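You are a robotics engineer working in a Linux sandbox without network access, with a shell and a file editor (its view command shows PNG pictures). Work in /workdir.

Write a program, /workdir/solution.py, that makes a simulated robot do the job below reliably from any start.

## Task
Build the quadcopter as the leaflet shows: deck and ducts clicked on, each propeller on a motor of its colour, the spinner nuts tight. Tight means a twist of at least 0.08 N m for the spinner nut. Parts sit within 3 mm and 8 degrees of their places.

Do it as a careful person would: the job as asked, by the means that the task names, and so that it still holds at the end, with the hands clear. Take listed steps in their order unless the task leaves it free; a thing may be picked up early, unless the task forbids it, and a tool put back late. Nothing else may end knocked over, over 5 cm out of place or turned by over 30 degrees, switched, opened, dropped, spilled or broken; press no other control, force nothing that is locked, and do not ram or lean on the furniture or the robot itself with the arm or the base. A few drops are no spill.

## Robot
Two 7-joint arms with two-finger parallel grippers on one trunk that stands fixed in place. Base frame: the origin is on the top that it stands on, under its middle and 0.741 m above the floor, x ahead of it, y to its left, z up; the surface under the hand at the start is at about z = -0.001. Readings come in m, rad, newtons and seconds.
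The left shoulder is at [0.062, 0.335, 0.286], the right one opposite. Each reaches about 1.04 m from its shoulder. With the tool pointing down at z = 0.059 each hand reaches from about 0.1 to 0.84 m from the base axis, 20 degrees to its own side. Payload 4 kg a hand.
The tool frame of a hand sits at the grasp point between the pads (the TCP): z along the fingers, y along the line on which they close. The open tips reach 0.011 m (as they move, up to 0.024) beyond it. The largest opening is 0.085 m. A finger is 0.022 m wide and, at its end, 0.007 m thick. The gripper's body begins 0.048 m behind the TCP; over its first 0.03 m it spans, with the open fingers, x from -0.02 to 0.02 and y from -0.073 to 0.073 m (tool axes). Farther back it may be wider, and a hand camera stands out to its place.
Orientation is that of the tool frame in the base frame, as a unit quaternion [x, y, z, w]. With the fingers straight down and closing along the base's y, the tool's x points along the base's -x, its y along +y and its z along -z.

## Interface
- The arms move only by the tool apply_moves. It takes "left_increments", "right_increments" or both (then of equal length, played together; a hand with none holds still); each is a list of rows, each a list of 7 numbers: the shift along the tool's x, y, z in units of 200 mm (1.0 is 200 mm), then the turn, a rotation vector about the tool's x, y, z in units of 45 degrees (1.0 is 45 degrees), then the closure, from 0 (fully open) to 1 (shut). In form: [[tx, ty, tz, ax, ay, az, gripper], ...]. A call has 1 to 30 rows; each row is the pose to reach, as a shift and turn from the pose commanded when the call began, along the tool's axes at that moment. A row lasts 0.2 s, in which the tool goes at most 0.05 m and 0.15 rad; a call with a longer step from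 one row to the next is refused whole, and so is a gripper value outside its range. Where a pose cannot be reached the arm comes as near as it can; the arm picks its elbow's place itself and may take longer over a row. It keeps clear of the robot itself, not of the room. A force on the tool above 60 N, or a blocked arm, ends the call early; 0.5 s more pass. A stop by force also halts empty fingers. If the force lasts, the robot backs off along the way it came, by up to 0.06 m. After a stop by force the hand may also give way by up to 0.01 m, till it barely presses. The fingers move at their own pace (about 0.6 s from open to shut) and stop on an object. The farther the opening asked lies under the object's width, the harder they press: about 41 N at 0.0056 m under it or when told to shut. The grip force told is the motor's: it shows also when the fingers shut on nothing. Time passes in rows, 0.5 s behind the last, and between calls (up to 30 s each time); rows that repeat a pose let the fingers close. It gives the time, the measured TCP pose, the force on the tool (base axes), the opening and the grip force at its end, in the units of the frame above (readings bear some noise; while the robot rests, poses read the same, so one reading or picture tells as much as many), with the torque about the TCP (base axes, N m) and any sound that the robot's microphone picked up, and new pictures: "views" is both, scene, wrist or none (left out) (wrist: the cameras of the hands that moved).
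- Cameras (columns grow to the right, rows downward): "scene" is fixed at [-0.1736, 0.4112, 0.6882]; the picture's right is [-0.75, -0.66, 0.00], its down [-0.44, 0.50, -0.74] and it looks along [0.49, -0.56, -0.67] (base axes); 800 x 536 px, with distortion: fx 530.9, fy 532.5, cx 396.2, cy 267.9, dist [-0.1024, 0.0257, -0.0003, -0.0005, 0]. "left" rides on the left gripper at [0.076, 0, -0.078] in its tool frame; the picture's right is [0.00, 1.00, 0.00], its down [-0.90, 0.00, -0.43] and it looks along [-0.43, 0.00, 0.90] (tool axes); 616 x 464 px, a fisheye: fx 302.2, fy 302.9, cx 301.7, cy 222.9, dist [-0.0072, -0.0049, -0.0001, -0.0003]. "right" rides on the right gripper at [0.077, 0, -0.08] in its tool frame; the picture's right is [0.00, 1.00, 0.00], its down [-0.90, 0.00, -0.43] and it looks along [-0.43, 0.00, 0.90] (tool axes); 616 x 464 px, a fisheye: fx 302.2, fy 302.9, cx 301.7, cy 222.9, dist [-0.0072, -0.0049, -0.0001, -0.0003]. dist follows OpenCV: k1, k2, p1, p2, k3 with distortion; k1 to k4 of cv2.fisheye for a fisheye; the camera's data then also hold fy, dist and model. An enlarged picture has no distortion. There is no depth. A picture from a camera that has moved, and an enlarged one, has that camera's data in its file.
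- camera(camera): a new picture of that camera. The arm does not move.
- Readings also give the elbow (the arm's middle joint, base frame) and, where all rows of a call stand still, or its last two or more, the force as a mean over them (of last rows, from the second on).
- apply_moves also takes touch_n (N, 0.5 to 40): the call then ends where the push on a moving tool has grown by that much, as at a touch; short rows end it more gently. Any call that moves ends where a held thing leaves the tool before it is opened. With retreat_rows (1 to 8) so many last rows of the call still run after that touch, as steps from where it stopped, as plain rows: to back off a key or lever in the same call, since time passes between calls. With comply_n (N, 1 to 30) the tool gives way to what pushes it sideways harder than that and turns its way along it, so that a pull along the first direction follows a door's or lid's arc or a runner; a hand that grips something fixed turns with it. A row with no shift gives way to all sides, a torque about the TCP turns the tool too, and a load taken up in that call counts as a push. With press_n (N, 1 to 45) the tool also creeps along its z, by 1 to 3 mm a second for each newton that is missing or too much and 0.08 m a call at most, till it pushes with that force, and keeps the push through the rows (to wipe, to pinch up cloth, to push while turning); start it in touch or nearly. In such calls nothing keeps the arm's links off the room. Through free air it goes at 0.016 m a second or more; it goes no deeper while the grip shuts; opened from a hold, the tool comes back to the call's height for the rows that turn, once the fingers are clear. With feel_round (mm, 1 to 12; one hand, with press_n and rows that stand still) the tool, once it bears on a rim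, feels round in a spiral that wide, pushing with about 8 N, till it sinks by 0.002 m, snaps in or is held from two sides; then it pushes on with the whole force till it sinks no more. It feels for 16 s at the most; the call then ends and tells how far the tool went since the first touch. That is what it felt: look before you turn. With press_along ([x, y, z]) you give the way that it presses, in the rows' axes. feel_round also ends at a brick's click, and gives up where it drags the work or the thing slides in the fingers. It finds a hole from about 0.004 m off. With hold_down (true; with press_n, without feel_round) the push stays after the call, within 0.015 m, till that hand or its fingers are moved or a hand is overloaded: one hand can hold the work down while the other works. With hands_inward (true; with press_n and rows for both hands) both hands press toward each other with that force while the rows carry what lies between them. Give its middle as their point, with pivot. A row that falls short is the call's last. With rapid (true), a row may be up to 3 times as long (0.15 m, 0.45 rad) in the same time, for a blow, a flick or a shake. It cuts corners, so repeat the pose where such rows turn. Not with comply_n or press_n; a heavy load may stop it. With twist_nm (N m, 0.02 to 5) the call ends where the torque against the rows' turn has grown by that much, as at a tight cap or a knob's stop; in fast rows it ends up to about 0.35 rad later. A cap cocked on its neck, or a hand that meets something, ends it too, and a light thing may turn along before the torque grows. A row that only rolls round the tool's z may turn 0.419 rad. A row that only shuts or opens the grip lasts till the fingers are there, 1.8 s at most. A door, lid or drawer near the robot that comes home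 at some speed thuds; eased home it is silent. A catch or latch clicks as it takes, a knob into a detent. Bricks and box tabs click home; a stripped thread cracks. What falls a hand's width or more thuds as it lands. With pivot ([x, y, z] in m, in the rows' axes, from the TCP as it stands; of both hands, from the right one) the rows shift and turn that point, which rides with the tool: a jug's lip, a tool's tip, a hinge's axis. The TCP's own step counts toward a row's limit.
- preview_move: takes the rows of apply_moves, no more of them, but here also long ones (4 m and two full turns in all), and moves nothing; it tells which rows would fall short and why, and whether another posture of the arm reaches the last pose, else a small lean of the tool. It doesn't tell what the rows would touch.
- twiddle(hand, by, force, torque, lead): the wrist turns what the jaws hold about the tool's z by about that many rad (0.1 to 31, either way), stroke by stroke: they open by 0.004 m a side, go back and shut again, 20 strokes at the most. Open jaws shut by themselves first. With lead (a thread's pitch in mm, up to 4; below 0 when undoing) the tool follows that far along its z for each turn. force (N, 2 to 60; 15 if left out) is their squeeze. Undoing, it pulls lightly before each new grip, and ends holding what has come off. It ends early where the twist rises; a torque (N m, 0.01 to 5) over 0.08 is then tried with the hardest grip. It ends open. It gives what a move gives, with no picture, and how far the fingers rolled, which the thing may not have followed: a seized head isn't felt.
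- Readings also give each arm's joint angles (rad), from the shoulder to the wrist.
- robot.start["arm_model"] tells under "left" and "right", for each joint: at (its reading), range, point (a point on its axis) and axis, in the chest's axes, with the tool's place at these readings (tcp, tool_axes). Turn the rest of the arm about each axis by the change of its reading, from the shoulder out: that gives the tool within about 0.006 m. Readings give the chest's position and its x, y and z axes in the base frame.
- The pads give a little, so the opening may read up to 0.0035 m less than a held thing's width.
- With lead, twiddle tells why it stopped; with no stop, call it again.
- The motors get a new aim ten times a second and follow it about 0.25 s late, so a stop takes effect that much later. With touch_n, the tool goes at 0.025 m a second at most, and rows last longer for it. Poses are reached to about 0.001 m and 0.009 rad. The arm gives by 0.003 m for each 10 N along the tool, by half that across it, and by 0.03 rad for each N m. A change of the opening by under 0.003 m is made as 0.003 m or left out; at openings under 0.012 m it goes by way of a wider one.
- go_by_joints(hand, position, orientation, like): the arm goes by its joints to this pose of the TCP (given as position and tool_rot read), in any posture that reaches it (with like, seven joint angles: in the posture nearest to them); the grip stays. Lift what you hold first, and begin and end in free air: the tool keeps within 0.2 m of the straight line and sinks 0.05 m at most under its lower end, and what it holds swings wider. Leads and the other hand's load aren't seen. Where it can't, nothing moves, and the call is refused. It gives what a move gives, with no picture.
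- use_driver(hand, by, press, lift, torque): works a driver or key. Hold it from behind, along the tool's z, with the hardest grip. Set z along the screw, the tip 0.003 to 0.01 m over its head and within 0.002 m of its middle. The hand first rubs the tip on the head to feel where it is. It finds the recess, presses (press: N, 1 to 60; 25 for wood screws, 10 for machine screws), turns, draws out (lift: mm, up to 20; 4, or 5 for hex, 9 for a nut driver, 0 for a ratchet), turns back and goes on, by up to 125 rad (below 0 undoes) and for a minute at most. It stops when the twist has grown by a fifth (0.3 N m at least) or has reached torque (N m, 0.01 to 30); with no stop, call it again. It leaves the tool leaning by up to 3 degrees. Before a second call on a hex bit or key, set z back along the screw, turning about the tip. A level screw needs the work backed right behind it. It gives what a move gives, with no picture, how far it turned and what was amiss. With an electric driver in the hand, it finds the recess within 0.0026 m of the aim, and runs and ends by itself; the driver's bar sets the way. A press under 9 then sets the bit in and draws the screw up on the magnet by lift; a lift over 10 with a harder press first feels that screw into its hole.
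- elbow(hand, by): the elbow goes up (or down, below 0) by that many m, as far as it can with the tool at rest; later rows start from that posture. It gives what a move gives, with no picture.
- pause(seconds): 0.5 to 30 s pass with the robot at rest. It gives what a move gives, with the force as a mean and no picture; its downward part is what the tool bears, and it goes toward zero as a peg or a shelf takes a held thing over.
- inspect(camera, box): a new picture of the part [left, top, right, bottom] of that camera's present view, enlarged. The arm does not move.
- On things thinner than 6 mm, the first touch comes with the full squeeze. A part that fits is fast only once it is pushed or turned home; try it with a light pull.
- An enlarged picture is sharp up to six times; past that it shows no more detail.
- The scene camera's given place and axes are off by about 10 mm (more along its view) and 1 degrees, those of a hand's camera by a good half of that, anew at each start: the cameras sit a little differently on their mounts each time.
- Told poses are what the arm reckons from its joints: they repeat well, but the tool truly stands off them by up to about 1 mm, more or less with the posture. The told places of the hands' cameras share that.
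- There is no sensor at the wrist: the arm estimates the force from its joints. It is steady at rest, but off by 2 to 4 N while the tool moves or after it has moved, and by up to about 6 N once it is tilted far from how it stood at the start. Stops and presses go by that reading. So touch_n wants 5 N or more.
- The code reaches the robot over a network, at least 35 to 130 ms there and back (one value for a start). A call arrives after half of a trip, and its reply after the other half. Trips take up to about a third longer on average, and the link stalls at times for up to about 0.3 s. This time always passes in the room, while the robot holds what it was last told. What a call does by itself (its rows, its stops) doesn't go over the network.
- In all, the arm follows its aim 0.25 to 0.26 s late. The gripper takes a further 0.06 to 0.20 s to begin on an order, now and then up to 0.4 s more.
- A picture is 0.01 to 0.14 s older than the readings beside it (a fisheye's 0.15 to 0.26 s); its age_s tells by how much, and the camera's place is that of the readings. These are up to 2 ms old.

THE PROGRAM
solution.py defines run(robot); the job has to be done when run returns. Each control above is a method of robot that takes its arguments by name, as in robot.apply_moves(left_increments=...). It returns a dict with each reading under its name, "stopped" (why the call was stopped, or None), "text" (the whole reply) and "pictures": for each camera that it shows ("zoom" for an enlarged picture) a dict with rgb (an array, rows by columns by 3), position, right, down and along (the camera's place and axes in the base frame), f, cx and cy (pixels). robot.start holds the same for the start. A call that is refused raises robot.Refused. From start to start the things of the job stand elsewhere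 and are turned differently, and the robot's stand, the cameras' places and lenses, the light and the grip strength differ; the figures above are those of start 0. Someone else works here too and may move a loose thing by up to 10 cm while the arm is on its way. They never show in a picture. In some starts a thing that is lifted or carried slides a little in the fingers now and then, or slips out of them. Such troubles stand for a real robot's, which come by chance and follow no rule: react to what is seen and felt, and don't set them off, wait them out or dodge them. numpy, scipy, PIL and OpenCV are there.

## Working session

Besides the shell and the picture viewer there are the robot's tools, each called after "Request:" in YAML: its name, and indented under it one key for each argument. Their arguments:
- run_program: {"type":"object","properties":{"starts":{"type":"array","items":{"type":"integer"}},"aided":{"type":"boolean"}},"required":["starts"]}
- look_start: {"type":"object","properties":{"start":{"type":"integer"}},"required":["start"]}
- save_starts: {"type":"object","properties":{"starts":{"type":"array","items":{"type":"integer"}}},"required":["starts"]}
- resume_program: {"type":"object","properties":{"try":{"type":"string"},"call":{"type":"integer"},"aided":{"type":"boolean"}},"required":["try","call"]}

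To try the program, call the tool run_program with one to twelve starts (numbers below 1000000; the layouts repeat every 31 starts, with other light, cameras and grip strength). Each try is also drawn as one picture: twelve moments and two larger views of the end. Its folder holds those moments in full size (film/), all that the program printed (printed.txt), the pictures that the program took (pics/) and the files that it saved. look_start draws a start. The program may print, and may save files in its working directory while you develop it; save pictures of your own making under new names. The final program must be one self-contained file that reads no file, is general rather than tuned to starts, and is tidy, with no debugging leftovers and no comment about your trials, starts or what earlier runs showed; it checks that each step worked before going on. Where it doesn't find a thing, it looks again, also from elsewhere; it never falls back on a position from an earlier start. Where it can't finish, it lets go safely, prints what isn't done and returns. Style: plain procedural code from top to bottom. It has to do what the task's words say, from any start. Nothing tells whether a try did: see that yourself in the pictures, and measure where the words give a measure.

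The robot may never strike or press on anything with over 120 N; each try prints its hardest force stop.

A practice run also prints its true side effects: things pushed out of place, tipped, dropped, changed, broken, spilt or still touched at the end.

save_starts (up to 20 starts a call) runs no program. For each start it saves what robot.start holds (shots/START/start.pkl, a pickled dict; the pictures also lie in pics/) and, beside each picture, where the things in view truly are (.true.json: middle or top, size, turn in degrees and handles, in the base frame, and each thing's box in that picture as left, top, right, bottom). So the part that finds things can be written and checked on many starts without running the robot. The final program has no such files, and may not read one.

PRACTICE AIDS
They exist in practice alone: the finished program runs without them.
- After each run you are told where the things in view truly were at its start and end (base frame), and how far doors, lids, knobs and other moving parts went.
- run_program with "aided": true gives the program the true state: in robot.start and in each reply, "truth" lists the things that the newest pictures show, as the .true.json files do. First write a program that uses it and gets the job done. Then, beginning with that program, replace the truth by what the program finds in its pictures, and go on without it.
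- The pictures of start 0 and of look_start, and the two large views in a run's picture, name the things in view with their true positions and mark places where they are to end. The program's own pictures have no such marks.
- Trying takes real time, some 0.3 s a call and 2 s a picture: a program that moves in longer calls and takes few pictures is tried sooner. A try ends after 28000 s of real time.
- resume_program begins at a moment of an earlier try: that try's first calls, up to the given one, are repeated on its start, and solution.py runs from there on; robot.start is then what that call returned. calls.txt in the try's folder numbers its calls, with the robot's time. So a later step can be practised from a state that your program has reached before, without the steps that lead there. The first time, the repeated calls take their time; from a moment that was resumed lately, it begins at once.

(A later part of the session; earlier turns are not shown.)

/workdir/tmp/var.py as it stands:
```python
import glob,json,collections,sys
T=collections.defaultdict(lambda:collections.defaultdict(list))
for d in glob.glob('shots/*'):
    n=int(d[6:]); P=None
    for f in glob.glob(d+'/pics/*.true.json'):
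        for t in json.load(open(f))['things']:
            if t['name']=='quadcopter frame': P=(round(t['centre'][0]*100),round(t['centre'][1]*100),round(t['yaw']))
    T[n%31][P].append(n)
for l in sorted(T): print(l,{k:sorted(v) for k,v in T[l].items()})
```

```bash
cd /workdir && python3 tmp/var.py | grep "], ("; cat tmp/dryall.txt | cut -c1-170
```

```text
6 {(23, -19, 40): [6], (20, -9, 40): [1091]}
17 {(24, -49, -104): [1009, 1133, 1195], (29, -54, -104): [1040, 1071, 1102, 1226, 1288], (34, -39, -104): [17, 1164, 1257]}
19 {(30, -19, 14): [19, 1011, 1042, 1073, 1104, 1166, 1197, 1259, 1290], (33, -29, 14): [1135, 1228]}
_start23   ok  cpu 67 robot 1532 wall 3 r:deck~r nut moves 5
_start22   ok  cpu 86 robot 1542 wall 2 r:fram.l nut moves 8
_start26   ok  cpu 66 robot 1472 wall 2 r:fram.l nut moves 5
_start24   ok  cpu 90 robot 1611 wall 5 r:boar~r r:deck.l nut moves 6
_start27   ok  cpu 74 robot 1451 wall 14  nut moves 6
start104   ok  cpu 100 robot 1675 wall 3 r:fram.l r:boar.r r:deck.r s:SLIDE lee:23 lee:16 nut moves 8
_start52   ok  cpu 94 robot 1598 wall 2 r:fram.l r:deck.r s:ROLL s:ROLL nut moves 8
_start56   ok  cpu 121 robot 1824 wall 2 r:boar.r r:batt.r r:fram.r r:duct.r r:duct.r r:duct.r nut moves 7
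_start59   ok  cpu 75 robot 1465 wall 3 lee:19 lee:16 nut moves 6
```

Request:
run_program:
  starts: [1009,1040,1071,1091,53,54,55,118,57,58,90,91]

```text
start 1009: the program ran to its end; ended at 2264 s after 829 calls; force stops 0; side effects: none; picture: runs/049_start1009/film.png
truly, at the start (base frame, m): quadcopter frame middle [0.238, -0.494, 0.019], turned -104.0 degrees; flight board middle [0.127, -0.635, 0.004], turned -104.0 degrees; small camera middle [0.094, -0.551, 0.011], turned 96.0 degrees; flight battery middle [0.052, -0.681, 0.011], turned -90.0 degrees; orange propeller middle [0.262, -0.669, 0.017], turned -92.0 degrees; green propeller middle [0.304, -0.67, 0.017], turned -92.0 degrees; green propeller middle [0.346, -0.672, 0.017], turned -92.0 degrees; orange propeller middle [0.388, -0.673, 0.017], turned -92.0 degrees; battery deck middle [0.102, -0.773, 0.004], turned 115.0 degrees; propeller duct middle [0.059, -0.16, 0.011], turned -99.0 degrees; propeller duct middle [0.173, -0.288, 0.011], turned -176.0 degrees; propeller duct middle [0.193, -0.167, 0.011], turned -88.0 degrees; propeller duct middle [0.354, -0.319, 0.011], turned 51.0 degrees; spinner nut middle [0.092, -0.458, 0.005], turned -65.0 degrees; spinner nut middle [0.345, -0.748, 0.005], turned 156.0 degrees; spinner nut middle [0.376, -0.803, 0.005], turned -171.0 degrees
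truly, at the end (base frame, m): quadcopter frame middle [0.301, -0.276, 0.019], turned -113.0 degrees; flight board middle [0.304, -0.277, 0.02], turned -112.0 degrees; small camera middle [0.248, -0.254, 0.023], turned -113.0 degrees; flight battery middle [0.305, -0.277, 0.052], turned 68.0 degrees; orange propeller middle [0.321, -0.358, 0.028], turned -23.0 degrees; green propeller middle [0.373, -0.232, 0.028], turned 158.0 degrees; green propeller middle [0.229, -0.319, 0.028], turned 157.0 degrees; orange propeller middle [0.281, -0.194, 0.028], turned -22.0 degrees; battery deck middle [0.305, -0.277, 0.042], turned 67.0 degrees; propeller duct middle [0.373, -0.232, 0.023], turned -113.0 degrees; propeller duct middle [0.228, -0.319, 0.023], turned -113.0 degrees; propeller duct middle [0.281, -0.194, 0.023], turned -112.0 degrees; propeller duct middle [0.321, -0.358, 0.023], turned 157.0 degrees; spinner nut middle [0.321, -0.358, 0.044], turned -35.0 degrees; spinner nut middle [0.373, -0.232, 0.044], turned 70.0 degrees; spinner nut middle [0.281, -0.194, 0.044], turned 141.0 degrees
The quadcopter is built.

start 1040: the program ran to its end; ended at 2573 s after 974 calls; force stops 0; side effects: none; picture: runs/049_start1040/film.png
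truly, at the start (base frame, m): quadcopter frame middle [0.288, -0.544, 0.016], turned -104.0 degrees; flight board middle [0.177, -0.685, 0.001], turned -104.0 degrees; small camera middle [0.143, -0.601, 0.008], turned 96.0 degrees; flight battery middle [0.102, -0.731, 0.008], turned -90.0 degrees; orange propeller middle [0.312, -0.719, 0.014], turned -92.0 degrees; green propeller middle [0.354, -0.72, 0.014], turned -92.0 degrees; green propeller middle [0.396, -0.722, 0.014], turned -92.0 degrees; orange propeller middle [0.438, -0.723, 0.014], turned -92.0 degrees; battery deck middle [0.152, -0.823, 0.001], turned 115.0 degrees; propeller duct middle [0.109, -0.21, 0.007], turned -99.0 degrees; propeller duct middle [0.223, -0.338, 0.007], turned -176.0 degrees; propeller duct middle [0.243, -0.217, 0.007], turned -88.0 degrees; propeller duct middle [0.404, -0.369, 0.007], turned 51.0 degrees; spinner nut middle [0.142, -0.508, 0.002], turned -65.0 degrees; spinner nut middle [0.395, -0.798, 0.002], turned 156.0 degrees; spinner nut middle [0.426, -0.854, 0.002], turned -171.0 degrees
truly, at the end (base frame, m): quadcopter frame middle [0.322, -0.533, 0.016], turned -130.0 degrees; small camera middle [0.278, -0.496, 0.02], turned -131.0 degrees; flight battery middle [0.325, -0.536, 0.049], turned -131.0 degrees; orange propeller middle [0.316, -0.617, 0.025], turned -40.0 degrees; green propeller middle [0.403, -0.513, 0.025], turned -40.0 degrees; green propeller middle [0.239, -0.552, 0.025], turned -41.0 degrees; orange propeller middle [0.327, -0.448, 0.025], turned -40.0 degrees; battery deck middle [0.325, -0.535, 0.039], turned -131.0 degrees; propeller duct middle [0.239, -0.552, 0.019], turned -40.0 degrees; propeller duct middle [0.404,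 -0.513, 0.019], turned 50.0 degrees; propeller duct middle [0.327, -0.448, 0.019], turned -40.0 degrees; propeller duct middle [0.316, -0.617, 0.019], turned 140.0 degrees; spinner nut middle [0.316, -0.617, 0.04], turned -41.0 degrees; spinner nut middle [0.239, -0.552, 0.04], turned -134.0 degrees; spinner nut middle [0.327, -0.448, 0.04], turned 76.0 degrees; spinner nut middle [0.404, -0.513, 0.04], turned 61.0 degrees
The quadcopter is built.

start 1071: the program ran to its end; ended at 2364 s after 894 calls; force stops 0; side effects: none; picture: runs/049_start1071/film.png
truly, at the start (base frame, m): quadcopter frame middle [0.288, -0.544, 0.016], turned -104.0 degrees; flight board middle [0.177, -0.685, 0.001], turned -104.0 degrees; small camera middle [0.143, -0.601, 0.008], turned 96.0 degrees; flight battery middle [0.102, -0.731, 0.008], turned -90.0 degrees; orange propeller middle [0.312, -0.719, 0.015], turned -92.0 degrees; green propeller middle [0.354, -0.72, 0.015], turned -92.0 degrees; green propeller middle [0.396, -0.722, 0.015], turned -92.0 degrees; orange propeller middle [0.438, -0.723, 0.015], turned -92.0 degrees; battery deck middle [0.152, -0.823, 0.001], turned 115.0 degrees; propeller duct middle [0.109, -0.21, 0.008], turned -99.0 degrees; propeller duct middle [0.223, -0.338, 0.008], turned -176.0 degrees; propeller duct middle [0.243, -0.217, 0.008], turned -88.0 degrees; propeller duct middle [0.404, -0.369, 0.008], turned 51.0 degrees; spinner nut middle [0.142, -0.508, 0.002], turned -65.0 degrees; spinner nut middle [0.395, -0.798, 0.002], turned 156.0 degrees; spinner nut middle [0.426, -0.854, 0.002], turned -171.0 degrees
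truly, at the end (base frame, m): quadcopter frame middle [0.242, -0.641, 0.016], turned -133.0 degrees; flight board middle [0.245, -0.643, 0.017], turned -133.0 degrees; small camera middle [0.2, -0.602, 0.02], turned -133.0 degrees; flight battery middle [0.245, -0.644, 0.049], turned -133.0 degrees; orange propeller middle [0.251, -0.557, 0.026], turned -43.0 degrees; green propeller middle [0.325, -0.625, 0.026], turned -43.0 degrees; green propeller middle [0.16, -0.657, 0.026], turned -43.0 degrees; orange propeller middle [0.233, -0.725, 0.026], turned 137.0 degrees; battery deck middle [0.245, -0.643, 0.039], turned -133.0 degrees; propeller duct middle [0.159, -0.657, 0.02], turned 47.0 degrees; propeller duct middle [0.325, -0.625, 0.02], turned 48.0 degrees; propeller duct middle [0.252, -0.557, 0.02], turned 138.0 degrees; propeller duct middle [0.233, -0.724, 0.02], turned 138.0 degrees; spinner nut middle [0.233, -0.724, 0.041], turned -159.0 degrees; spinner nut middle [0.325, -0.625, 0.041], turned 168.0 degrees; spinner nut middle [0.159, -0.657, 0.041], turned 103.0 degrees
The quadcopter is built.

start 1091: the program ran to its end; ended at 2142 s after 793 calls; force stops 0; side effects: none; picture: runs/049_start1091/film.png
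truly, at the start (base frame, m): quadcopter frame middle [0.205, -0.092, 0.02], turned 40.0 degrees; flight board middle [0.295, -0.466, 0.005], turned -177.0 degrees; small camera middle [0.315, -0.241, 0.012], turned -160.0 degrees; flight battery middle [0.154, -0.382, 0.012], turned 42.0 degrees; orange propeller middle [0.327, -0.354, 0.018], turned -83.0 degrees; green propeller middle [0.368, -0.348, 0.018], turned -83.0 degrees; green propeller middle [0.41, -0.343, 0.018], turned -83.0 degrees; orange propeller middle [0.452, -0.338, 0.018], turned -83.0 degrees; battery deck middle [0.645, -0.35, 0.005], turned -111.0 degrees; propeller duct middle [0.229, 0.145, 0.012], turned 106.0 degrees; propeller duct middle [0.454, -0.199, 0.012], turned -71.0 degrees; propeller duct middle [0.425, 0.209, 0.012], turned 88.0 degrees; propeller duct middle [0.416, 0.069, 0.012], turned 26.0 degrees; spinner nut middle [0.413, -0.117, 0.006], turned 77.0 degrees; spinner nut middle [0.516, -0.341, 0.006], turned 106.0 degrees; spinner nut middle [0.222, -0.223, 0.006], turned 59.0 degrees
truly, at the end (base frame, m): quadcopter frame middle [0.24, -0.078, 0.02], turned 55.0 degrees; flight board middle [0.236, -0.075, 0.021], turned -125.0 degrees; small camera middle [0.287, -0.111, 0.024], turned 55.0 degrees; flight battery middle [0.237, -0.075, 0.053], turned -125.0 degrees; orange propeller middle [0.242, -0.162, 0.029], turned 145.0 degrees; green propeller middle [0.16, -0.105, 0.029], turned -35.0 degrees; green propeller middle [0.32, -0.051, 0.029], turned 146.0 degrees; orange propeller middle [0.237, 0.007, 0.029], turned -35.0 degrees; battery deck middle [0.236, -0.076, 0.043], turned -125.0 degrees; propeller duct middle [0.242, -0.162, 0.024], turned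 145.0 degrees; propeller duct middle [0.16, -0.105, 0.024], turned -35.0 degrees; propeller duct middle [0.319, -0.051, 0.024], turned -35.0 degrees; propeller duct middle [0.237, 0.007, 0.024], turned -35.0 degrees; spinner nut middle [0.242, -0.162, 0.045], turned 64.0 degrees; spinner nut middle [0.16, -0.105, 0.045], turned -86.0 degrees; spinner nut middle [0.319, -0.051, 0.045], turned -108.0 degrees
The quadcopter is built.

start 53: the program ran to its end; ended at 2201 s after 807 calls; force stops 0; side effects: none; picture: runs/049_start53/film.png
truly, at the start (base frame, m): quadcopter frame middle [0.385, -0.11, 0.013], turned 8.0 degrees; flight board middle [0.434, -0.337, -0.002], turned 69.0 degrees; small camera middle [0.199, -0.203, 0.005], turned 20.0 degrees; flight battery middle [0.252, -0.382, 0.005], turned -106.0 degrees; orange propeller middle [0.331, -0.261, 0.011], turned -82.0 degrees; green propeller middle [0.372, -0.255, 0.011], turned -82.0 degrees; green propeller middle [0.414, -0.249, 0.011], turned -82.0 degrees; orange propeller middle [0.455, -0.244, 0.011], turned -82.0 degrees; battery deck middle [0.091, -0.171, -0.002], turned 21.0 degrees; propeller duct middle [0.098, 0.201, 0.004], turned -93.0 degrees; propeller duct middle [0.168, 0.011, 0.004], turned 31.0 degrees; propeller duct middle [0.453, 0.297, 0.004], turned 36.0 degrees; propeller duct middle [0.301, 0.122, 0.004], turned -79.0 degrees; spinner nut middle [0.336, -0.003, -0.001], turned -32.0 degrees; spinner nut middle [0.24, -0.171, -0.001], turned 30.0 degrees; spinner nut middle [0.528, -0.304, -0.001], turned -45.0 degrees
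truly, at the end (base frame, m): quadcopter frame middle [0.359, -0.098, 0.013], turned 1.0 degrees; flight board middle [0.359, -0.094, 0.014], turned 1.0 degrees; small camera middle [0.36, -0.156, 0.017], turned 1.0 degrees; flight battery middle [0.36, -0.095, 0.046], turned -179.0 degrees; orange propeller middle [0.426, -0.047, 0.022], turned -89.0 degrees; green propeller middle [0.29, -0.05, 0.022], turned -89.0 degrees; green propeller middle [0.428, -0.147, 0.022], turned 91.0 degrees; orange propeller middle [0.292, -0.15, 0.022], turned 92.0 degrees; battery deck middle [0.359, -0.094, 0.036], turned -179.0 degrees; propeller duct middle [0.292, -0.15, 0.016], turned -89.0 degrees; propeller duct middle [0.29, -0.05, 0.016], turned 1.0 degrees; propeller duct middle [0.426, -0.047, 0.016], turned -89.0 degrees; propeller duct middle [0.428, -0.147, 0.016], turned 1.0 degrees; spinner nut middle [0.29, -0.05, 0.037], turned 145.0 degrees; spinner nut middle [0.426, -0.047, 0.037], turned 49.0 degrees; spinner nut middle [0.292, -0.15, 0.037], turned -72.0 degrees
The quadcopter is built.

start 54: the program ran to its end; ended at 2105 s after 791 calls; force stops 0; side effects: none; picture: runs/049_start54/film.png
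truly, at the start (base frame, m): quadcopter frame middle [0.343, -0.21, 0.014], turned 43.0 degrees; flight board middle [0.168, -0.331, -0.001], turned 1.0 degrees; small camera middle [0.361, -0.468, 0.006], turned 59.0 degrees; flight battery middle [0.491, -0.486, 0.006], turned -77.0 degrees; orange propeller middle [0.346, -0.381, 0.012], turned -88.0 degrees; green propeller middle [0.388, -0.379, 0.012], turned -88.0 degrees; green propeller middle [0.43, -0.378, 0.012], turned -88.0 degrees; orange propeller middle [0.472, -0.377, 0.012], turned -88.0 degrees; battery deck middle [0.11, -0.456, -0.001], turned 64.0 degrees; propeller duct middle [0.241, 0.117, 0.006], turned 137.0 degrees; propeller duct middle [0.106, -0.169, 0.006], turned -97.0 degrees; propeller duct middle [0.514, 0.118, 0.006], turned -72.0 degrees; propeller duct middle [0.44, -0.037, 0.006], turned -92.0 degrees; spinner nut middle [0.49, -0.302, 0.0], turned 155.0 degrees; spinner nut middle [0.56, -0.436, 0.0], turned 148.0 degrees; spinner nut middle [0.484, -0.127, 0.0], turned 70.0 degrees
truly, at the end (base frame, m): quadcopter frame middle [0.341, -0.197, 0.014], turned 35.0 degrees; flight board middle [0.339, -0.193, 0.015], turned -145.0 degrees; small camera middle [0.374, -0.244, 0.018], turned 35.0 degrees; flight battery middle [0.339, -0.194, 0.047], turned -145.0 degrees; orange propeller middle [0.314, -0.277, 0.023], turned 122.0 degrees; green propeller middle [0.426, -0.199, 0.023], turned 125.0 degrees; green propeller middle [0.257, -0.195, 0.023], turned 125.0 degrees; orange propeller middle [0.368, -0.117, 0.023], turned -55.0 degrees; battery deck middle [0.339, -0.194, 0.037], turned 35.0 degrees; propeller duct middle [0.426, -0.199, 0.018], turned -145.0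 degrees; propeller duct middle [0.257, -0.195, 0.018], turned -56.0 degrees; propeller duct middle [0.315, -0.277, 0.018], turned 36.0 degrees; propeller duct middle [0.368, -0.117, 0.018], turned 126.0 degrees; spinner nut middle [0.368, -0.117, 0.039], turned 115.0 degrees; spinner nut middle [0.257, -0.195, 0.039], turned 103.0 degrees; spinner nut middle [0.315, -0.277, 0.039], turned -86.0 degrees
The quadcopter is built.

start 55: the program ran to its end; ended at 2172 s after 778 calls; force stops 0; side effects: none; picture: runs/049_start55/film.png
truly, at the start (base frame, m): quadcopter frame middle [0.289, -0.094, 0.016], turned 179.0 degrees; flight board middle [0.109, -0.436, 0.001], turned 180.0 degrees; small camera middle [0.346, -0.393, 0.008], turned -37.0 degrees; flight battery middle [0.211, -0.198, 0.008], turned -80.0 degrees; orange propeller middle [0.294, -0.315, 0.015], turned -90.0 degrees; green propeller middle [0.336, -0.315, 0.015], turned -90.0 degrees; green propeller middle [0.378, -0.314, 0.015], turned -90.0 degrees; orange propeller middle [0.42, -0.314, 0.015], turned -90.0 degrees; battery deck middle [0.179, -0.344, 0.001], turned -47.0 degrees; propeller duct middle [0.187, 0.111, 0.008], turned 52.0 degrees; propeller duct middle [0.079, -0.155, 0.008], turned 131.0 degrees; propeller duct middle [0.341, 0.181, 0.008], turned -111.0 degrees; propeller duct middle [0.353, 0.047, 0.008], turned -71.0 degrees; spinner nut middle [0.407, -0.187, 0.003], turned -166.0 degrees; spinner nut middle [0.469, -0.06, 0.003], turned 30.0 degrees; spinner nut middle [0.407, -0.15, 0.003], turned -172.0 degrees
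truly, at the end (base frame, m): quadcopter frame middle [0.288, -0.098, 0.016], turned 175.0 degrees; flight board middle [0.288, -0.102, 0.017], turned -5.0 degrees; small camera middle [0.293, -0.041, 0.02], turned 175.0 degrees; flight battery middle [0.288, -0.102, 0.049], turned 175.0 degrees; orange propeller middle [0.216, -0.141, 0.026], turned 84.0 degrees; green propeller middle [0.352, -0.154, 0.026], turned 84.0 degrees; green propeller middle [0.225, -0.042, 0.026], turned 84.0 degrees; orange propeller middle [0.361, -0.054, 0.026], turned 84.0 degrees; battery deck middle [0.288, -0.102, 0.039], turned 175.0 degrees; propeller duct middle [0.351, -0.154, 0.02], turned 85.0 degrees; propeller duct middle [0.361, -0.054, 0.02], turned 85.0 degrees; propeller duct middle [0.216, -0.141, 0.02], turned -95.0 degrees; propeller duct middle [0.225, -0.042, 0.02], turned -95.0 degrees; spinner nut middle [0.216, -0.141, 0.041], turned -58.0 degrees; spinner nut middle [0.225, -0.042, 0.041], turned -110.0 degrees; spinner nut middle [0.351, -0.154, 0.041], turned -124.0 degrees
The quadcopter is built.

start 118: the program ran to its end; ended at 2435 s after 966 calls; force stops 0; side effects: none; picture: runs/049_start118/film.png
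truly, at the start (base frame, m): quadcopter frame middle [0.167, -0.551, 0.014], turned -114.0 degrees; flight board middle [-0.03, -0.621, -0.001], turned 50.0 degrees; small camera middle [0.081, -0.839, 0.006], turned -58.0 degrees; flight battery middle [0.039, -0.679, 0.006], turned -99.0 degrees; orange propeller middle [0.121, -0.709, 0.012], turned -107.0 degrees; green propeller middle [0.161, -0.722, 0.012], turned -107.0 degrees; green propeller middle [0.201, -0.734, 0.012], turned -107.0 degrees; orange propeller middle [0.241, -0.746, 0.012], turned -107.0 degrees; battery deck middle [-0.147, -0.585, -0.001], turned -98.0 degrees; propeller duct middle [0.127, -0.22, 0.005], turned -124.0 degrees; propeller duct middle [-0.063, -0.441, 0.005], turned -164.0 degrees; propeller duct middle [0.263, -0.244, 0.005], turned -139.0 degrees; propeller duct middle [0.203, -0.387, 0.005], turned -18.0 degrees; spinner nut middle [0.334, -0.821, 0.0], turned -57.0 degrees; spinner nut middle [0.116, -0.8, 0.0], turned -94.0 degrees; spinner nut middle [0.278, -0.579, 0.0], turned -179.0 degrees
truly, at the end (base frame, m): quadcopter frame middle [-0.015, -0.662, 0.014], turned 151.0 degrees; flight board middle [-0.017, -0.666, 0.015], turned 151.0 degrees; small camera middle [0.013, -0.612, 0.018], turned 151.0 degrees; flight battery middle [-0.017, -0.666, 0.047], turned 151.0 degrees; orange propeller middle [-0.099, -0.673, 0.023], turned -118.0 degrees; green propeller middle [0.021, -0.739, 0.023], turned 61.0 degrees; green propeller middle [-0.051, -0.586, 0.023], turned -119.0 degrees; orange propeller middle [0.069, -0.651, 0.023], turned -117.0 degrees; battery deck middle [-0.017, -0.666, 0.037], turned -29.0 degrees; propeller duct middle [0.069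, -0.651, 0.017], turned -118.0 degrees; propeller duct middle [-0.051, -0.586, 0.017], turned 61.0 degrees; propeller duct middle [-0.099, -0.674, 0.017], turned -119.0 degrees; propeller duct middle [0.021, -0.739, 0.017], turned 151.0 degrees; spinner nut middle [0.069, -0.651, 0.038], turned 3.0 degrees; spinner nut middle [0.021, -0.739, 0.038], turned 143.0 degrees; spinner nut middle [-0.099, -0.674, 0.038], turned -21.0 degrees
The quadcopter is built.

start 57: the program ran to its end; ended at 2126 s after 779 calls; force stops 0; side effects: none; picture: runs/049_start57/film.png
truly, at the start (base frame, m): quadcopter frame middle [0.194, -0.136, 0.013], turned 96.0 degrees; flight board middle [0.366, -0.081, -0.002], turned -57.0 degrees; small camera middle [0.43, -0.111, 0.005], turned 1.0 degrees; flight battery middle [0.149, -0.276, 0.005], turned -51.0 degrees; orange propeller middle [0.435, -0.299, 0.011], turned -96.0 degrees; green propeller middle [0.477, -0.303, 0.011], turned -96.0 degrees; green propeller middle [0.518, -0.307, 0.011], turned -96.0 degrees; orange propeller middle [0.56, -0.311, 0.011], turned -96.0 degrees; battery deck middle [0.321, -0.319, -0.002], turned -42.0 degrees; propeller duct middle [0.256, 0.199, 0.005], turned -120.0 degrees; propeller duct middle [0.142, 0.018, 0.005], turned -95.0 degrees; propeller duct middle [0.407, 0.189, 0.005], turned -81.0 degrees; propeller duct middle [0.333, 0.031, 0.005], turned 3.0 degrees; spinner nut middle [0.417, 0.058, -0.001], turned -151.0 degrees; spinner nut middle [0.541, -0.398, -0.001], turned 27.0 degrees; spinner nut middle [0.343, -0.242, -0.001], turned -1.0 degrees
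truly, at the end (base frame, m): quadcopter frame middle [0.226, -0.139, 0.013], turned 137.0 degrees; flight board middle [0.223, -0.142, 0.014], turned -42.0 degrees; small camera middle [0.265, -0.097, 0.017], turned 137.0 degrees; flight battery middle [0.223, -0.142, 0.046], turned -43.0 degrees; orange propeller middle [0.142, -0.129, 0.022], turned -132.0 degrees; green propeller middle [0.21, -0.056, 0.022], turned -132.0 degrees; green propeller middle [0.242, -0.222, 0.022], turned -132.0 degrees; orange propeller middle [0.31, -0.148, 0.022], turned -132.0 degrees; battery deck middle [0.223, -0.142, 0.036], turned -43.0 degrees; propeller duct middle [0.21, -0.056, 0.017], turned 49.0 degrees; propeller duct middle [0.31, -0.148, 0.017], turned -132.0 degrees; propeller duct middle [0.242, -0.221, 0.017], turned 46.0 degrees; propeller duct middle [0.142, -0.129, 0.017], turned 48.0 degrees; spinner nut middle [0.242, -0.221, 0.038], turned 94.0 degrees; spinner nut middle [0.31, -0.148, 0.038], turned -46.0 degrees; spinner nut middle [0.142, -0.129, 0.038], turned -166.0 degrees
The quadcopter is built.

start 58: the program ran to its end; ended at 2002 s after 734 calls; force stops 0; side effects: none; picture: runs/049_start58/film.png
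truly, at the start (base frame, m): quadcopter frame middle [0.294, -0.108, 0.014], turned -162.0 degrees; flight board middle [0.594, -0.353, -0.001], turned -91.0 degrees; small camera middle [0.404, -0.397, 0.006], turned -118.0 degrees; flight battery middle [0.129, -0.131, 0.006], turned -12.0 degrees; orange propeller middle [0.36, -0.275, 0.013], turned -90.0 degrees; green propeller middle [0.402, -0.275, 0.013], turned -90.0 degrees; green propeller middle [0.444, -0.275, 0.013], turned -90.0 degrees; orange propeller middle [0.486, -0.275, 0.013], turned -90.0 degrees; battery deck middle [0.247, -0.304, -0.001], turned 60.0 degrees; propeller duct middle [0.203, 0.093, 0.006], turned 85.0 degrees; propeller duct middle [0.379, 0.095, 0.006], turned -65.0 degrees; propeller duct middle [0.479, 0.263, 0.006], turned 25.0 degrees; propeller duct middle [0.476, -0.064, 0.006], turned 111.0 degrees; spinner nut middle [0.551, -0.225, 0.0], turned 153.0 degrees; spinner nut middle [0.673, -0.352, 0.0], turned -134.0 degrees; spinner nut middle [0.483, -0.152, 0.0], turned -47.0 degrees
truly, at the end (base frame, m): quadcopter frame middle [0.299, -0.104, 0.014], turned -166.0 degrees; flight board middle [0.3, -0.108, 0.015], turned -76.0 degrees; small camera middle [0.285, -0.048, 0.018], turned -166.0 degrees; flight battery middle [0.299, -0.108, 0.047], turned 13.0 degrees; orange propeller middle [0.244, -0.169, 0.024], turned -76.0 degrees; green propeller middle [0.221, -0.071, 0.024], turned -73.0 degrees; green propeller middle [0.376, -0.136, 0.024], turned -77.0 degrees; orange propeller middle [0.353, -0.039, 0.024], turned 104.0 degrees; battery deck middle [0.299, -0.108, 0.037], turned 13.0 degrees; propeller duct middle [0.244, -0.168, 0.018],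 turned 102.0 degrees; propeller duct middle [0.221, -0.071, 0.018], turned -76.0 degrees; propeller duct middle [0.353, -0.039, 0.018], turned -76.0 degrees; propeller duct middle [0.376, -0.137, 0.018], turned 14.0 degrees; spinner nut middle [0.376, -0.137, 0.039], turned -159.0 degrees; spinner nut middle [0.221, -0.071, 0.039], turned -108.0 degrees; spinner nut middle [0.353, -0.039, 0.039], turned 51.0 degrees
The quadcopter is built.

start 90: the program ran to its end; ended at 2201 s after 799 calls; force stops 1, the hardest at 60 N; side effects: none; picture: runs/049_start90/film.png
truly, at the start (base frame, m): quadcopter frame middle [0.366, -0.048, 0.015], turned -71.0 degrees; flight board middle [0.237, -0.091, 0.0], turned 14.0 degrees; small camera middle [0.405, -0.183, 0.007], turned -31.0 degrees; flight battery middle [0.543, -0.358, 0.007], turned 99.0 degrees; orange propeller middle [0.318, -0.338, 0.014], turned -55.0 degrees; green propeller middle [0.352, -0.314, 0.014], turned -55.0 degrees; green propeller middle [0.386, -0.29, 0.014], turned -55.0 degrees; orange propeller middle [0.42, -0.265, 0.014], turned -55.0 degrees; battery deck middle [0.13, -0.124, 0.0], turned 70.0 degrees; propeller duct middle [0.135, 0.21, 0.007], turned 26.0 degrees; propeller duct middle [0.191, 0.015, 0.007], turned 101.0 degrees; propeller duct middle [0.459, 0.291, 0.007], turned -143.0 degrees; propeller duct middle [0.314, 0.13, 0.007], turned 72.0 degrees; spinner nut middle [0.262, -0.151, 0.002], turned -173.0 degrees; spinner nut middle [0.485, -0.105, 0.002], turned -71.0 degrees; spinner nut middle [0.487, -0.213, 0.002], turned 2.0 degrees
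truly, at the end (base frame, m): quadcopter frame middle [0.37, -0.038, 0.015], turned -79.0 degrees; flight board middle [0.374, -0.037, 0.016], turned 101.0 degrees; small camera middle [0.313, -0.049, 0.019], turned -79.0 degrees; flight battery middle [0.374, -0.036, 0.049], turned 101.0 degrees; orange propeller middle [0.307, 0.019, 0.025], turned 11.0 degrees; green propeller middle [0.334, -0.114, 0.025], turned 11.0 degrees; green propeller middle [0.405, 0.039, 0.025], turned -169.0 degrees; orange propeller middle [0.432, -0.095, 0.025], turned -169.0 degrees; battery deck middle [0.373, -0.037, 0.039], turned 101.0 degrees; propeller duct middle [0.307, 0.019, 0.019], turned -78.0 degrees; propeller duct middle [0.334, -0.114, 0.019], turned 101.0 degrees; propeller duct middle [0.432, -0.095, 0.019], turned 12.0 degrees; propeller duct middle [0.405, 0.039, 0.019], turned -79.0 degrees; spinner nut middle [0.405, 0.039, 0.04], turned -132.0 degrees; spinner nut middle [0.432, -0.095, 0.04], turned 108.0 degrees; spinner nut middle [0.307, 0.019, 0.04], turned -142.0 degrees
The quadcopter is built.

start 91: the program ran to its end; ended at 2198 s after 789 calls; force stops 0; side effects: none; picture: runs/049_start91/film.png
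truly, at the start (base frame, m): quadcopter frame middle [0.311, -0.263, 0.013], turned -88.0 degrees; flight board middle [0.081, -0.415, -0.002], turned 141.0 degrees; small camera middle [0.344, -0.567, 0.005], turned -144.0 degrees; flight battery middle [0.426, -0.589, 0.005], turned 27.0 degrees; orange propeller middle [0.276, -0.476, 0.012], turned -87.0 degrees; green propeller middle [0.318, -0.474, 0.012], turned -87.0 degrees; green propeller middle [0.36, -0.472, 0.012], turned -87.0 degrees; orange propeller middle [0.402, -0.47, 0.012], turned -87.0 degrees; battery deck middle [0.279, -0.587, -0.002], turned -13.0 degrees; propeller duct middle [0.237, 0.007, 0.005], turned 119.0 degrees; propeller duct middle [0.159, -0.219, 0.005], turned 97.0 degrees; propeller duct middle [0.414, 0.071, 0.005], turned -145.0 degrees; propeller duct middle [0.378, -0.101, 0.005], turned -82.0 degrees; spinner nut middle [0.363, -0.378, 0.0], turned -47.0 degrees; spinner nut middle [0.171, -0.374, 0.0], turned 34.0 degrees; spinner nut middle [0.292, -0.406, 0.0], turned 2.0 degrees
truly, at the end (base frame, m): quadcopter frame middle [0.315, -0.261, 0.013], turned -93.0 degrees; flight board middle [0.319, -0.261, 0.014], turned 86.0 degrees; small camera middle [0.258, -0.258, 0.017], turned -94.0 degrees; flight battery middle [0.32, -0.261, 0.046], turned -94.0 degrees; orange propeller middle [0.27, -0.19, 0.023], turned -3.0 degrees; green propeller middle [0.261, -0.326, 0.023], turned -4.0 degrees; green propeller middle [0.369, -0.196, 0.023], turned 177.0 degrees; orange propeller middle [0.361, -0.332, 0.023], turned -4.0 degrees; battery deck middle [0.319, -0.261, 0.036], turned -94.0 degrees; propeller duct middle [0.361, -0.332, 0.017], turned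 177.0 degrees; propeller duct middle [0.261, -0.326, 0.017], turned 177.0 degrees; propeller duct middle [0.369, -0.196, 0.017], turned 176.0 degrees; propeller duct middle [0.269, -0.19, 0.017], turned -94.0 degrees; spinner nut middle [0.361, -0.332, 0.038], turned -85.0 degrees; spinner nut middle [0.269, -0.19, 0.038], turned -171.0 degrees; spinner nut middle [0.369, -0.196, 0.038], turned 89.0 degrees
The quadcopter is built.
```

```bash
cd /workdir && cat tmp/dryall.txt | tail -60 && grep -n "STOP" runs/049_start90/log.txt | head -20
```

```text
_start23   ok  cpu 67 robot 1532 wall 3 r:deck~r nut moves 5
_start22   ok  cpu 86 robot 1542 wall 2 r:fram.l nut moves 8
_start26   ok  cpu 66 robot 1472 wall 2 r:fram.l nut moves 5
_start24   ok  cpu 90 robot 1611 wall 5 r:boar~r r:deck.l nut moves 6
_start27   ok  cpu 74 robot 1451 wall 14  nut moves 6
start104   ok  cpu 100 robot 1675 wall 3 r:fram.l r:boar.r r:deck.r s:SLIDE lee:23 lee:16 nut moves 8
_start52   ok  cpu 94 robot 1598 wall 2 r:fram.l r:deck.r s:ROLL s:ROLL nut moves 8
_start56   ok  cpu 121 robot 1824 wall 2 r:boar.r r:batt.r r:fram.r r:duct.r r:duct.r r:duct.r nut moves 7
_start59   ok  cpu 75 robot 1465 wall 3 lee:19 lee:16 nut moves 6
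_start60   ok  cpu 93 robot 1567 wall 7 r:came.r r:boar.r r:deck.r nut moves 5
_start61   ok  cpu 208 robot 1548 wall 3 r:fram.l r:deck.l nut moves 7
_start63   ok  cpu 620 robot 1603 wall 5 r:boar.l s:SLIDE lee:16 lee:16 nut moves 7
_start65   ok  cpu 490 robot 1512 wall 4 r:fram.r r:deck.l s:SLIDE lee:19 lee:16 nut moves 5
_start77   ok  cpu 540 robot 1482 wall 3  nut moves 7
_start74   ok  cpu 601 robot 1693 wall 1 r:fram.l r:oran.r s:ROLL nut moves 7
_start82   ok  cpu 346 robot 1591 wall 1 r:came.r r:deck.l s:ROLL nut moves 6
_start87   ok  cpu 382 robot 1818 wall 3 r:boar.r r:batt.r r:fram.r r:duct.r r:duct.r r:duct.r nut moves 7
start126   ok  cpu 180 robot 1515 wall 4 r:deck.r nut moves 7
_start62   ok  cpu 123 robot 1532 wall 2 r:deck.r r:batt.l nut moves 5
_start66   ok  cpu 123 robot 1572 wall 3 r:fram.r r:came.r r:duct.l nut moves 6
_start69   ok  cpu 170 robot 1630 wall 1 r:fram.r r:boar.r r:deck.r r:duct.l s:SLIDE lee:23 lee:16 nut moves 6
_start70   ok  cpu 142 robot 1488 wall 5 s:SLIDE lee:19 lee:16 nut moves 5
_start71   ok  cpu 169 robot 1527 wall 4 r:deck~r nut moves 6
_start72   ok  cpu 181 robot 1511 wall 3 r:deck.r nut moves 7
_start75   ok  cpu 154 robot 1510 wall 3 r:deck.l nut moves 7
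_start94   ok  cpu 303 robot 1645 wall 4 r:boar.l s:SLIDE lee:16 lee:16 nut moves 7
_start96   ok  cpu 298 robot 1506 wall 3 r:fram.r r:deck.l s:SLIDE lee:19 lee:16 nut moves 5
_start99   ok  cpu 81 robot 1532 wall 3 r:fram.l r:deck.r r:batt.l nut moves 4
_start98   ok  cpu 164 robot 1575 wall 3 r:fram.l !travel r:came.r! !travel r:came.r! !travel r:came.r! lee:28 r:came~r lee:19 r:deck.r nut moves 6
start108   ok  cpu 90 robot 1496 wall 3  nut moves 7
start105   ok  cpu 99 robot 1633 wall 2 r:fram.l r:oran.r s:ROLL nut moves 7
start113   ok  cpu 123 robot 1554 wall 3 r:deck.l lee:23 lee:16 nut moves 6
start112   ok  cpu 135 robot 1555 wall 3 r:fram.l r:boar.r lee:23 lee:16 nut moves 6
start125   ok  cpu 111 robot 1588 wall 1 r:boar.l s:SLIDE lee:16 lee:16 nut moves 7
start135   ok  cpu 108 robot 1655 wall 3 r:fram.l r:boar.r r:deck.r lee:23 lee:16 nut moves 8
_start76   ok  cpu 83 robot 1519 wall 2 r:deck.l nut moves 6
start156   ok  cpu 103 robot 1628 wall 3 r:boar.l s:SLIDE lee:16 lee:16 nut moves 7
_start78   ok  cpu 88 robot 1580 wall 3 r:fram.l r:came~r r:deck~r lee:19 lee:16 nut moves 6
_start80   ok  cpu 81 robot 1537 wall 4 r:fram.l s:SLIDE lee:19 lee:16 nut moves 6
_start79   ok  cpu 222 robot 1747 wall 3 r:duct.l r:fram.r r:batt.r lee:30 r:duct.r lee:4 r:deck.r lee:37 s:SLIDE lee:16 lee:16 lee:16 nut moves 7
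_start83   ok  cpu 86 robot 1616 wall 2 r:fram.l r:deck.r s:ROLL nut moves 8
267:    #129 apply_moves {'touch_n': 12} pos [317.3 -63.9  49. ] F [1.3, 0.8, 1.9] M [-0.3, 0.45, 0.07] open 0.0188 38.5 STOP ["stopped in row 10 (right hand): the force on the tool changed by as much as was asked; the commanded pose now lies on the row's line, as far along as the tool got"]
272:    #132 apply_moves {'press_n': 12, 'feel_round': 2.0, 'press_along': [0.008894024371106028, 0.0075386302322867265, 0.9999320303824191]} pos [316.9 -63.1  42.1] F [1.3, 0.8, 2.5] M [-0.27, 0.39, 0.06] open 0.0188 38.8 STOP ['the right tool went since the first touch: [-0.0002, 0.0009, -0.007]', 'stopped in row 2 (right hand): it sank and bears again, or is held from two sides; the commanded pose is now the measured one']
390:      #195 apply_moves {'touch_n': 7} pos [369.3 -45.2  64.7] F [-0.5, -0.7, -0.4] M [0.4, -0.09, 0.07] open 0.0127 0.1 STOP ["stopped in row 5 (left hand): the force on the tool changed by as much as was asked; the commanded pose now lies on the row's line, as far along as the tool got"]
562:      #294 apply_moves {} pos [392.4  33.7  32.8] F [0.9, 1.5, 3.3] M [-0.35, 0.13, 0.1] open 0.0359 0.0 STOP ['stopped in row 3 (right hand): the held thing left the tool; the commanded pose is now the measured one']
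628:      #330 apply_moves {'touch_n': 7} pos [297.9   1.7  33.9] F [1.0, 1.4, 2.3] M [-0.24, 0.32, 0.09] open 0.0359 0.0 STOP ["stopped in row 7 (right hand): the force on the tool changed by as much as was asked; the commanded pose now lies on the row's line, as far along as the tool got"]
632:      #334 apply_moves {} pos [298.4   2.3  32.7] F [1.2, 2.3, 2.4] M [-0.23, 0.32, 0.09] open 0.0365 0.2 STOP ['stopped in row 3 (right hand): the held thing left the tool; the commanded pose is now the measured one']
696:      #369 apply_moves {'touch_n': 7} pos [ 342.2 -126.3   33.9] F [1.2, -0.1, 1.9] M [-0.03, 0.57, 0.43] open 0.0359 0.2 STOP ["stopped in row 6 (right hand): the force on the tool changed by as much as was asked; the commanded pose now lies on the row's line, as far along as the tool got"]
699:      #372 apply_moves {} pos [ 341.5 -126.6   34.9] F [2.0, 0.8, 1.8] M [-0.27, 0.68, 0.07] open 0.0365 0.1 STOP ['stopped in row 3 (right hand): the held thing left the tool; the commanded pose is now the measured one']
768:      #411 apply_moves {} pos [436.7 -95.2  32.5] F [1.1, -1.1, 1.0] M [0.49, 0.29, 0.12] open 0.0355 0.8 STOP ['stopped in row 3 (left hand): the held thing left the tool; the commanded pose is now the measured one']
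1017:      #541 twiddle {'hand': 'left', 'by': 14, 'lead': 1.0, 'torque': 0.12} pos [436.9 -95.3  61. ] F [0.9, -1.9, -0.7] M [0.43, 0.18, 0.1] open 0.0243 0.0 STOP ['fingers rolled: 9.285', 'strokes: 5', 'stopped: the twist at the wrist rose to the torque asked for']
1115:      #594 twiddle {'hand': 'left', 'by': 14, 'lead': 1.0, 'torque': 0.12} pos [400.9  37.1  61.8] F [-0.3, -2.1, -0.9] M [0.49, 0.11, 0.09] open 0.0243 0.0 STOP ['fingers rolled: 9.32', 'strokes: 6', 'stopped: the twist at the wrist rose to the torque asked for']
1259:      #665 twiddle {'hand': 'left', 'by': 14, 'lead': 1.0, 'torque': 0.12} pos [307.2  15.   61.5] F [0.2, -0.7, -0.4] M [0.24, 0.05, 0.09] open 0.0243 0.1 STOP ['fingers rolled: 9.547', 'strokes: 5', 'stopped: the twist at the wrist rose to the torque asked for']
1313:    #678 apply_moves {} pos [ 624.7 -349.8   27.8] F [-1.9, 1.9, 3.8] M [-0.01, -0.11, 0.25] open 0.008 1.5 STOP ['stopped in row 1 (right hand): the force on the tool passed its limit at 60 N (the readings are from after the stop); the commanded pose is now the measured one']
1374:      #704 go_by_joints  pos [ 645.5 -349.8  197.7] F [1.9, 1.6, 3.7] M [-0.28, 0.34, 0.09] open 0.0047 0.1 STOP ['heard: thud', 'stopped (right hand): the held thing left the tool; the commanded pose is now the measured one']
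1537:      #790 twiddle {'hand': 'right', 'by': 14, 'lead': 1.0, 'torque': 0.12} pos [ 334.5 -113.8   58. ] F [0.8, 0.9, 1.4] M [-0.18, 0.31, -0.03] open 0.0243 0.0 STOP ['fingers rolled: 9.111', 'strokes: 5', 'stopped: the twist at the wrist rose to the torque asked for']
```

```bash
cd /workdir && ls src && wc -l src/*
```

```text
a_head.py
b_shapes.py
c_parts.py
d_vision.py
e_arms.py
f_measure.py
g_survey.py
h_plan.py
i_work.py
j_main.py
    77 src/a_head.py
   136 src/b_shapes.py
   243 src/c_parts.py
   180 src/d_vision.py
   467 src/e_arms.py
   236 src/f_measure.py
   379 src/g_survey.py
   238 src/h_plan.py
   235 src/i_work.py
   223 src/j_main.py
  2414 total
```

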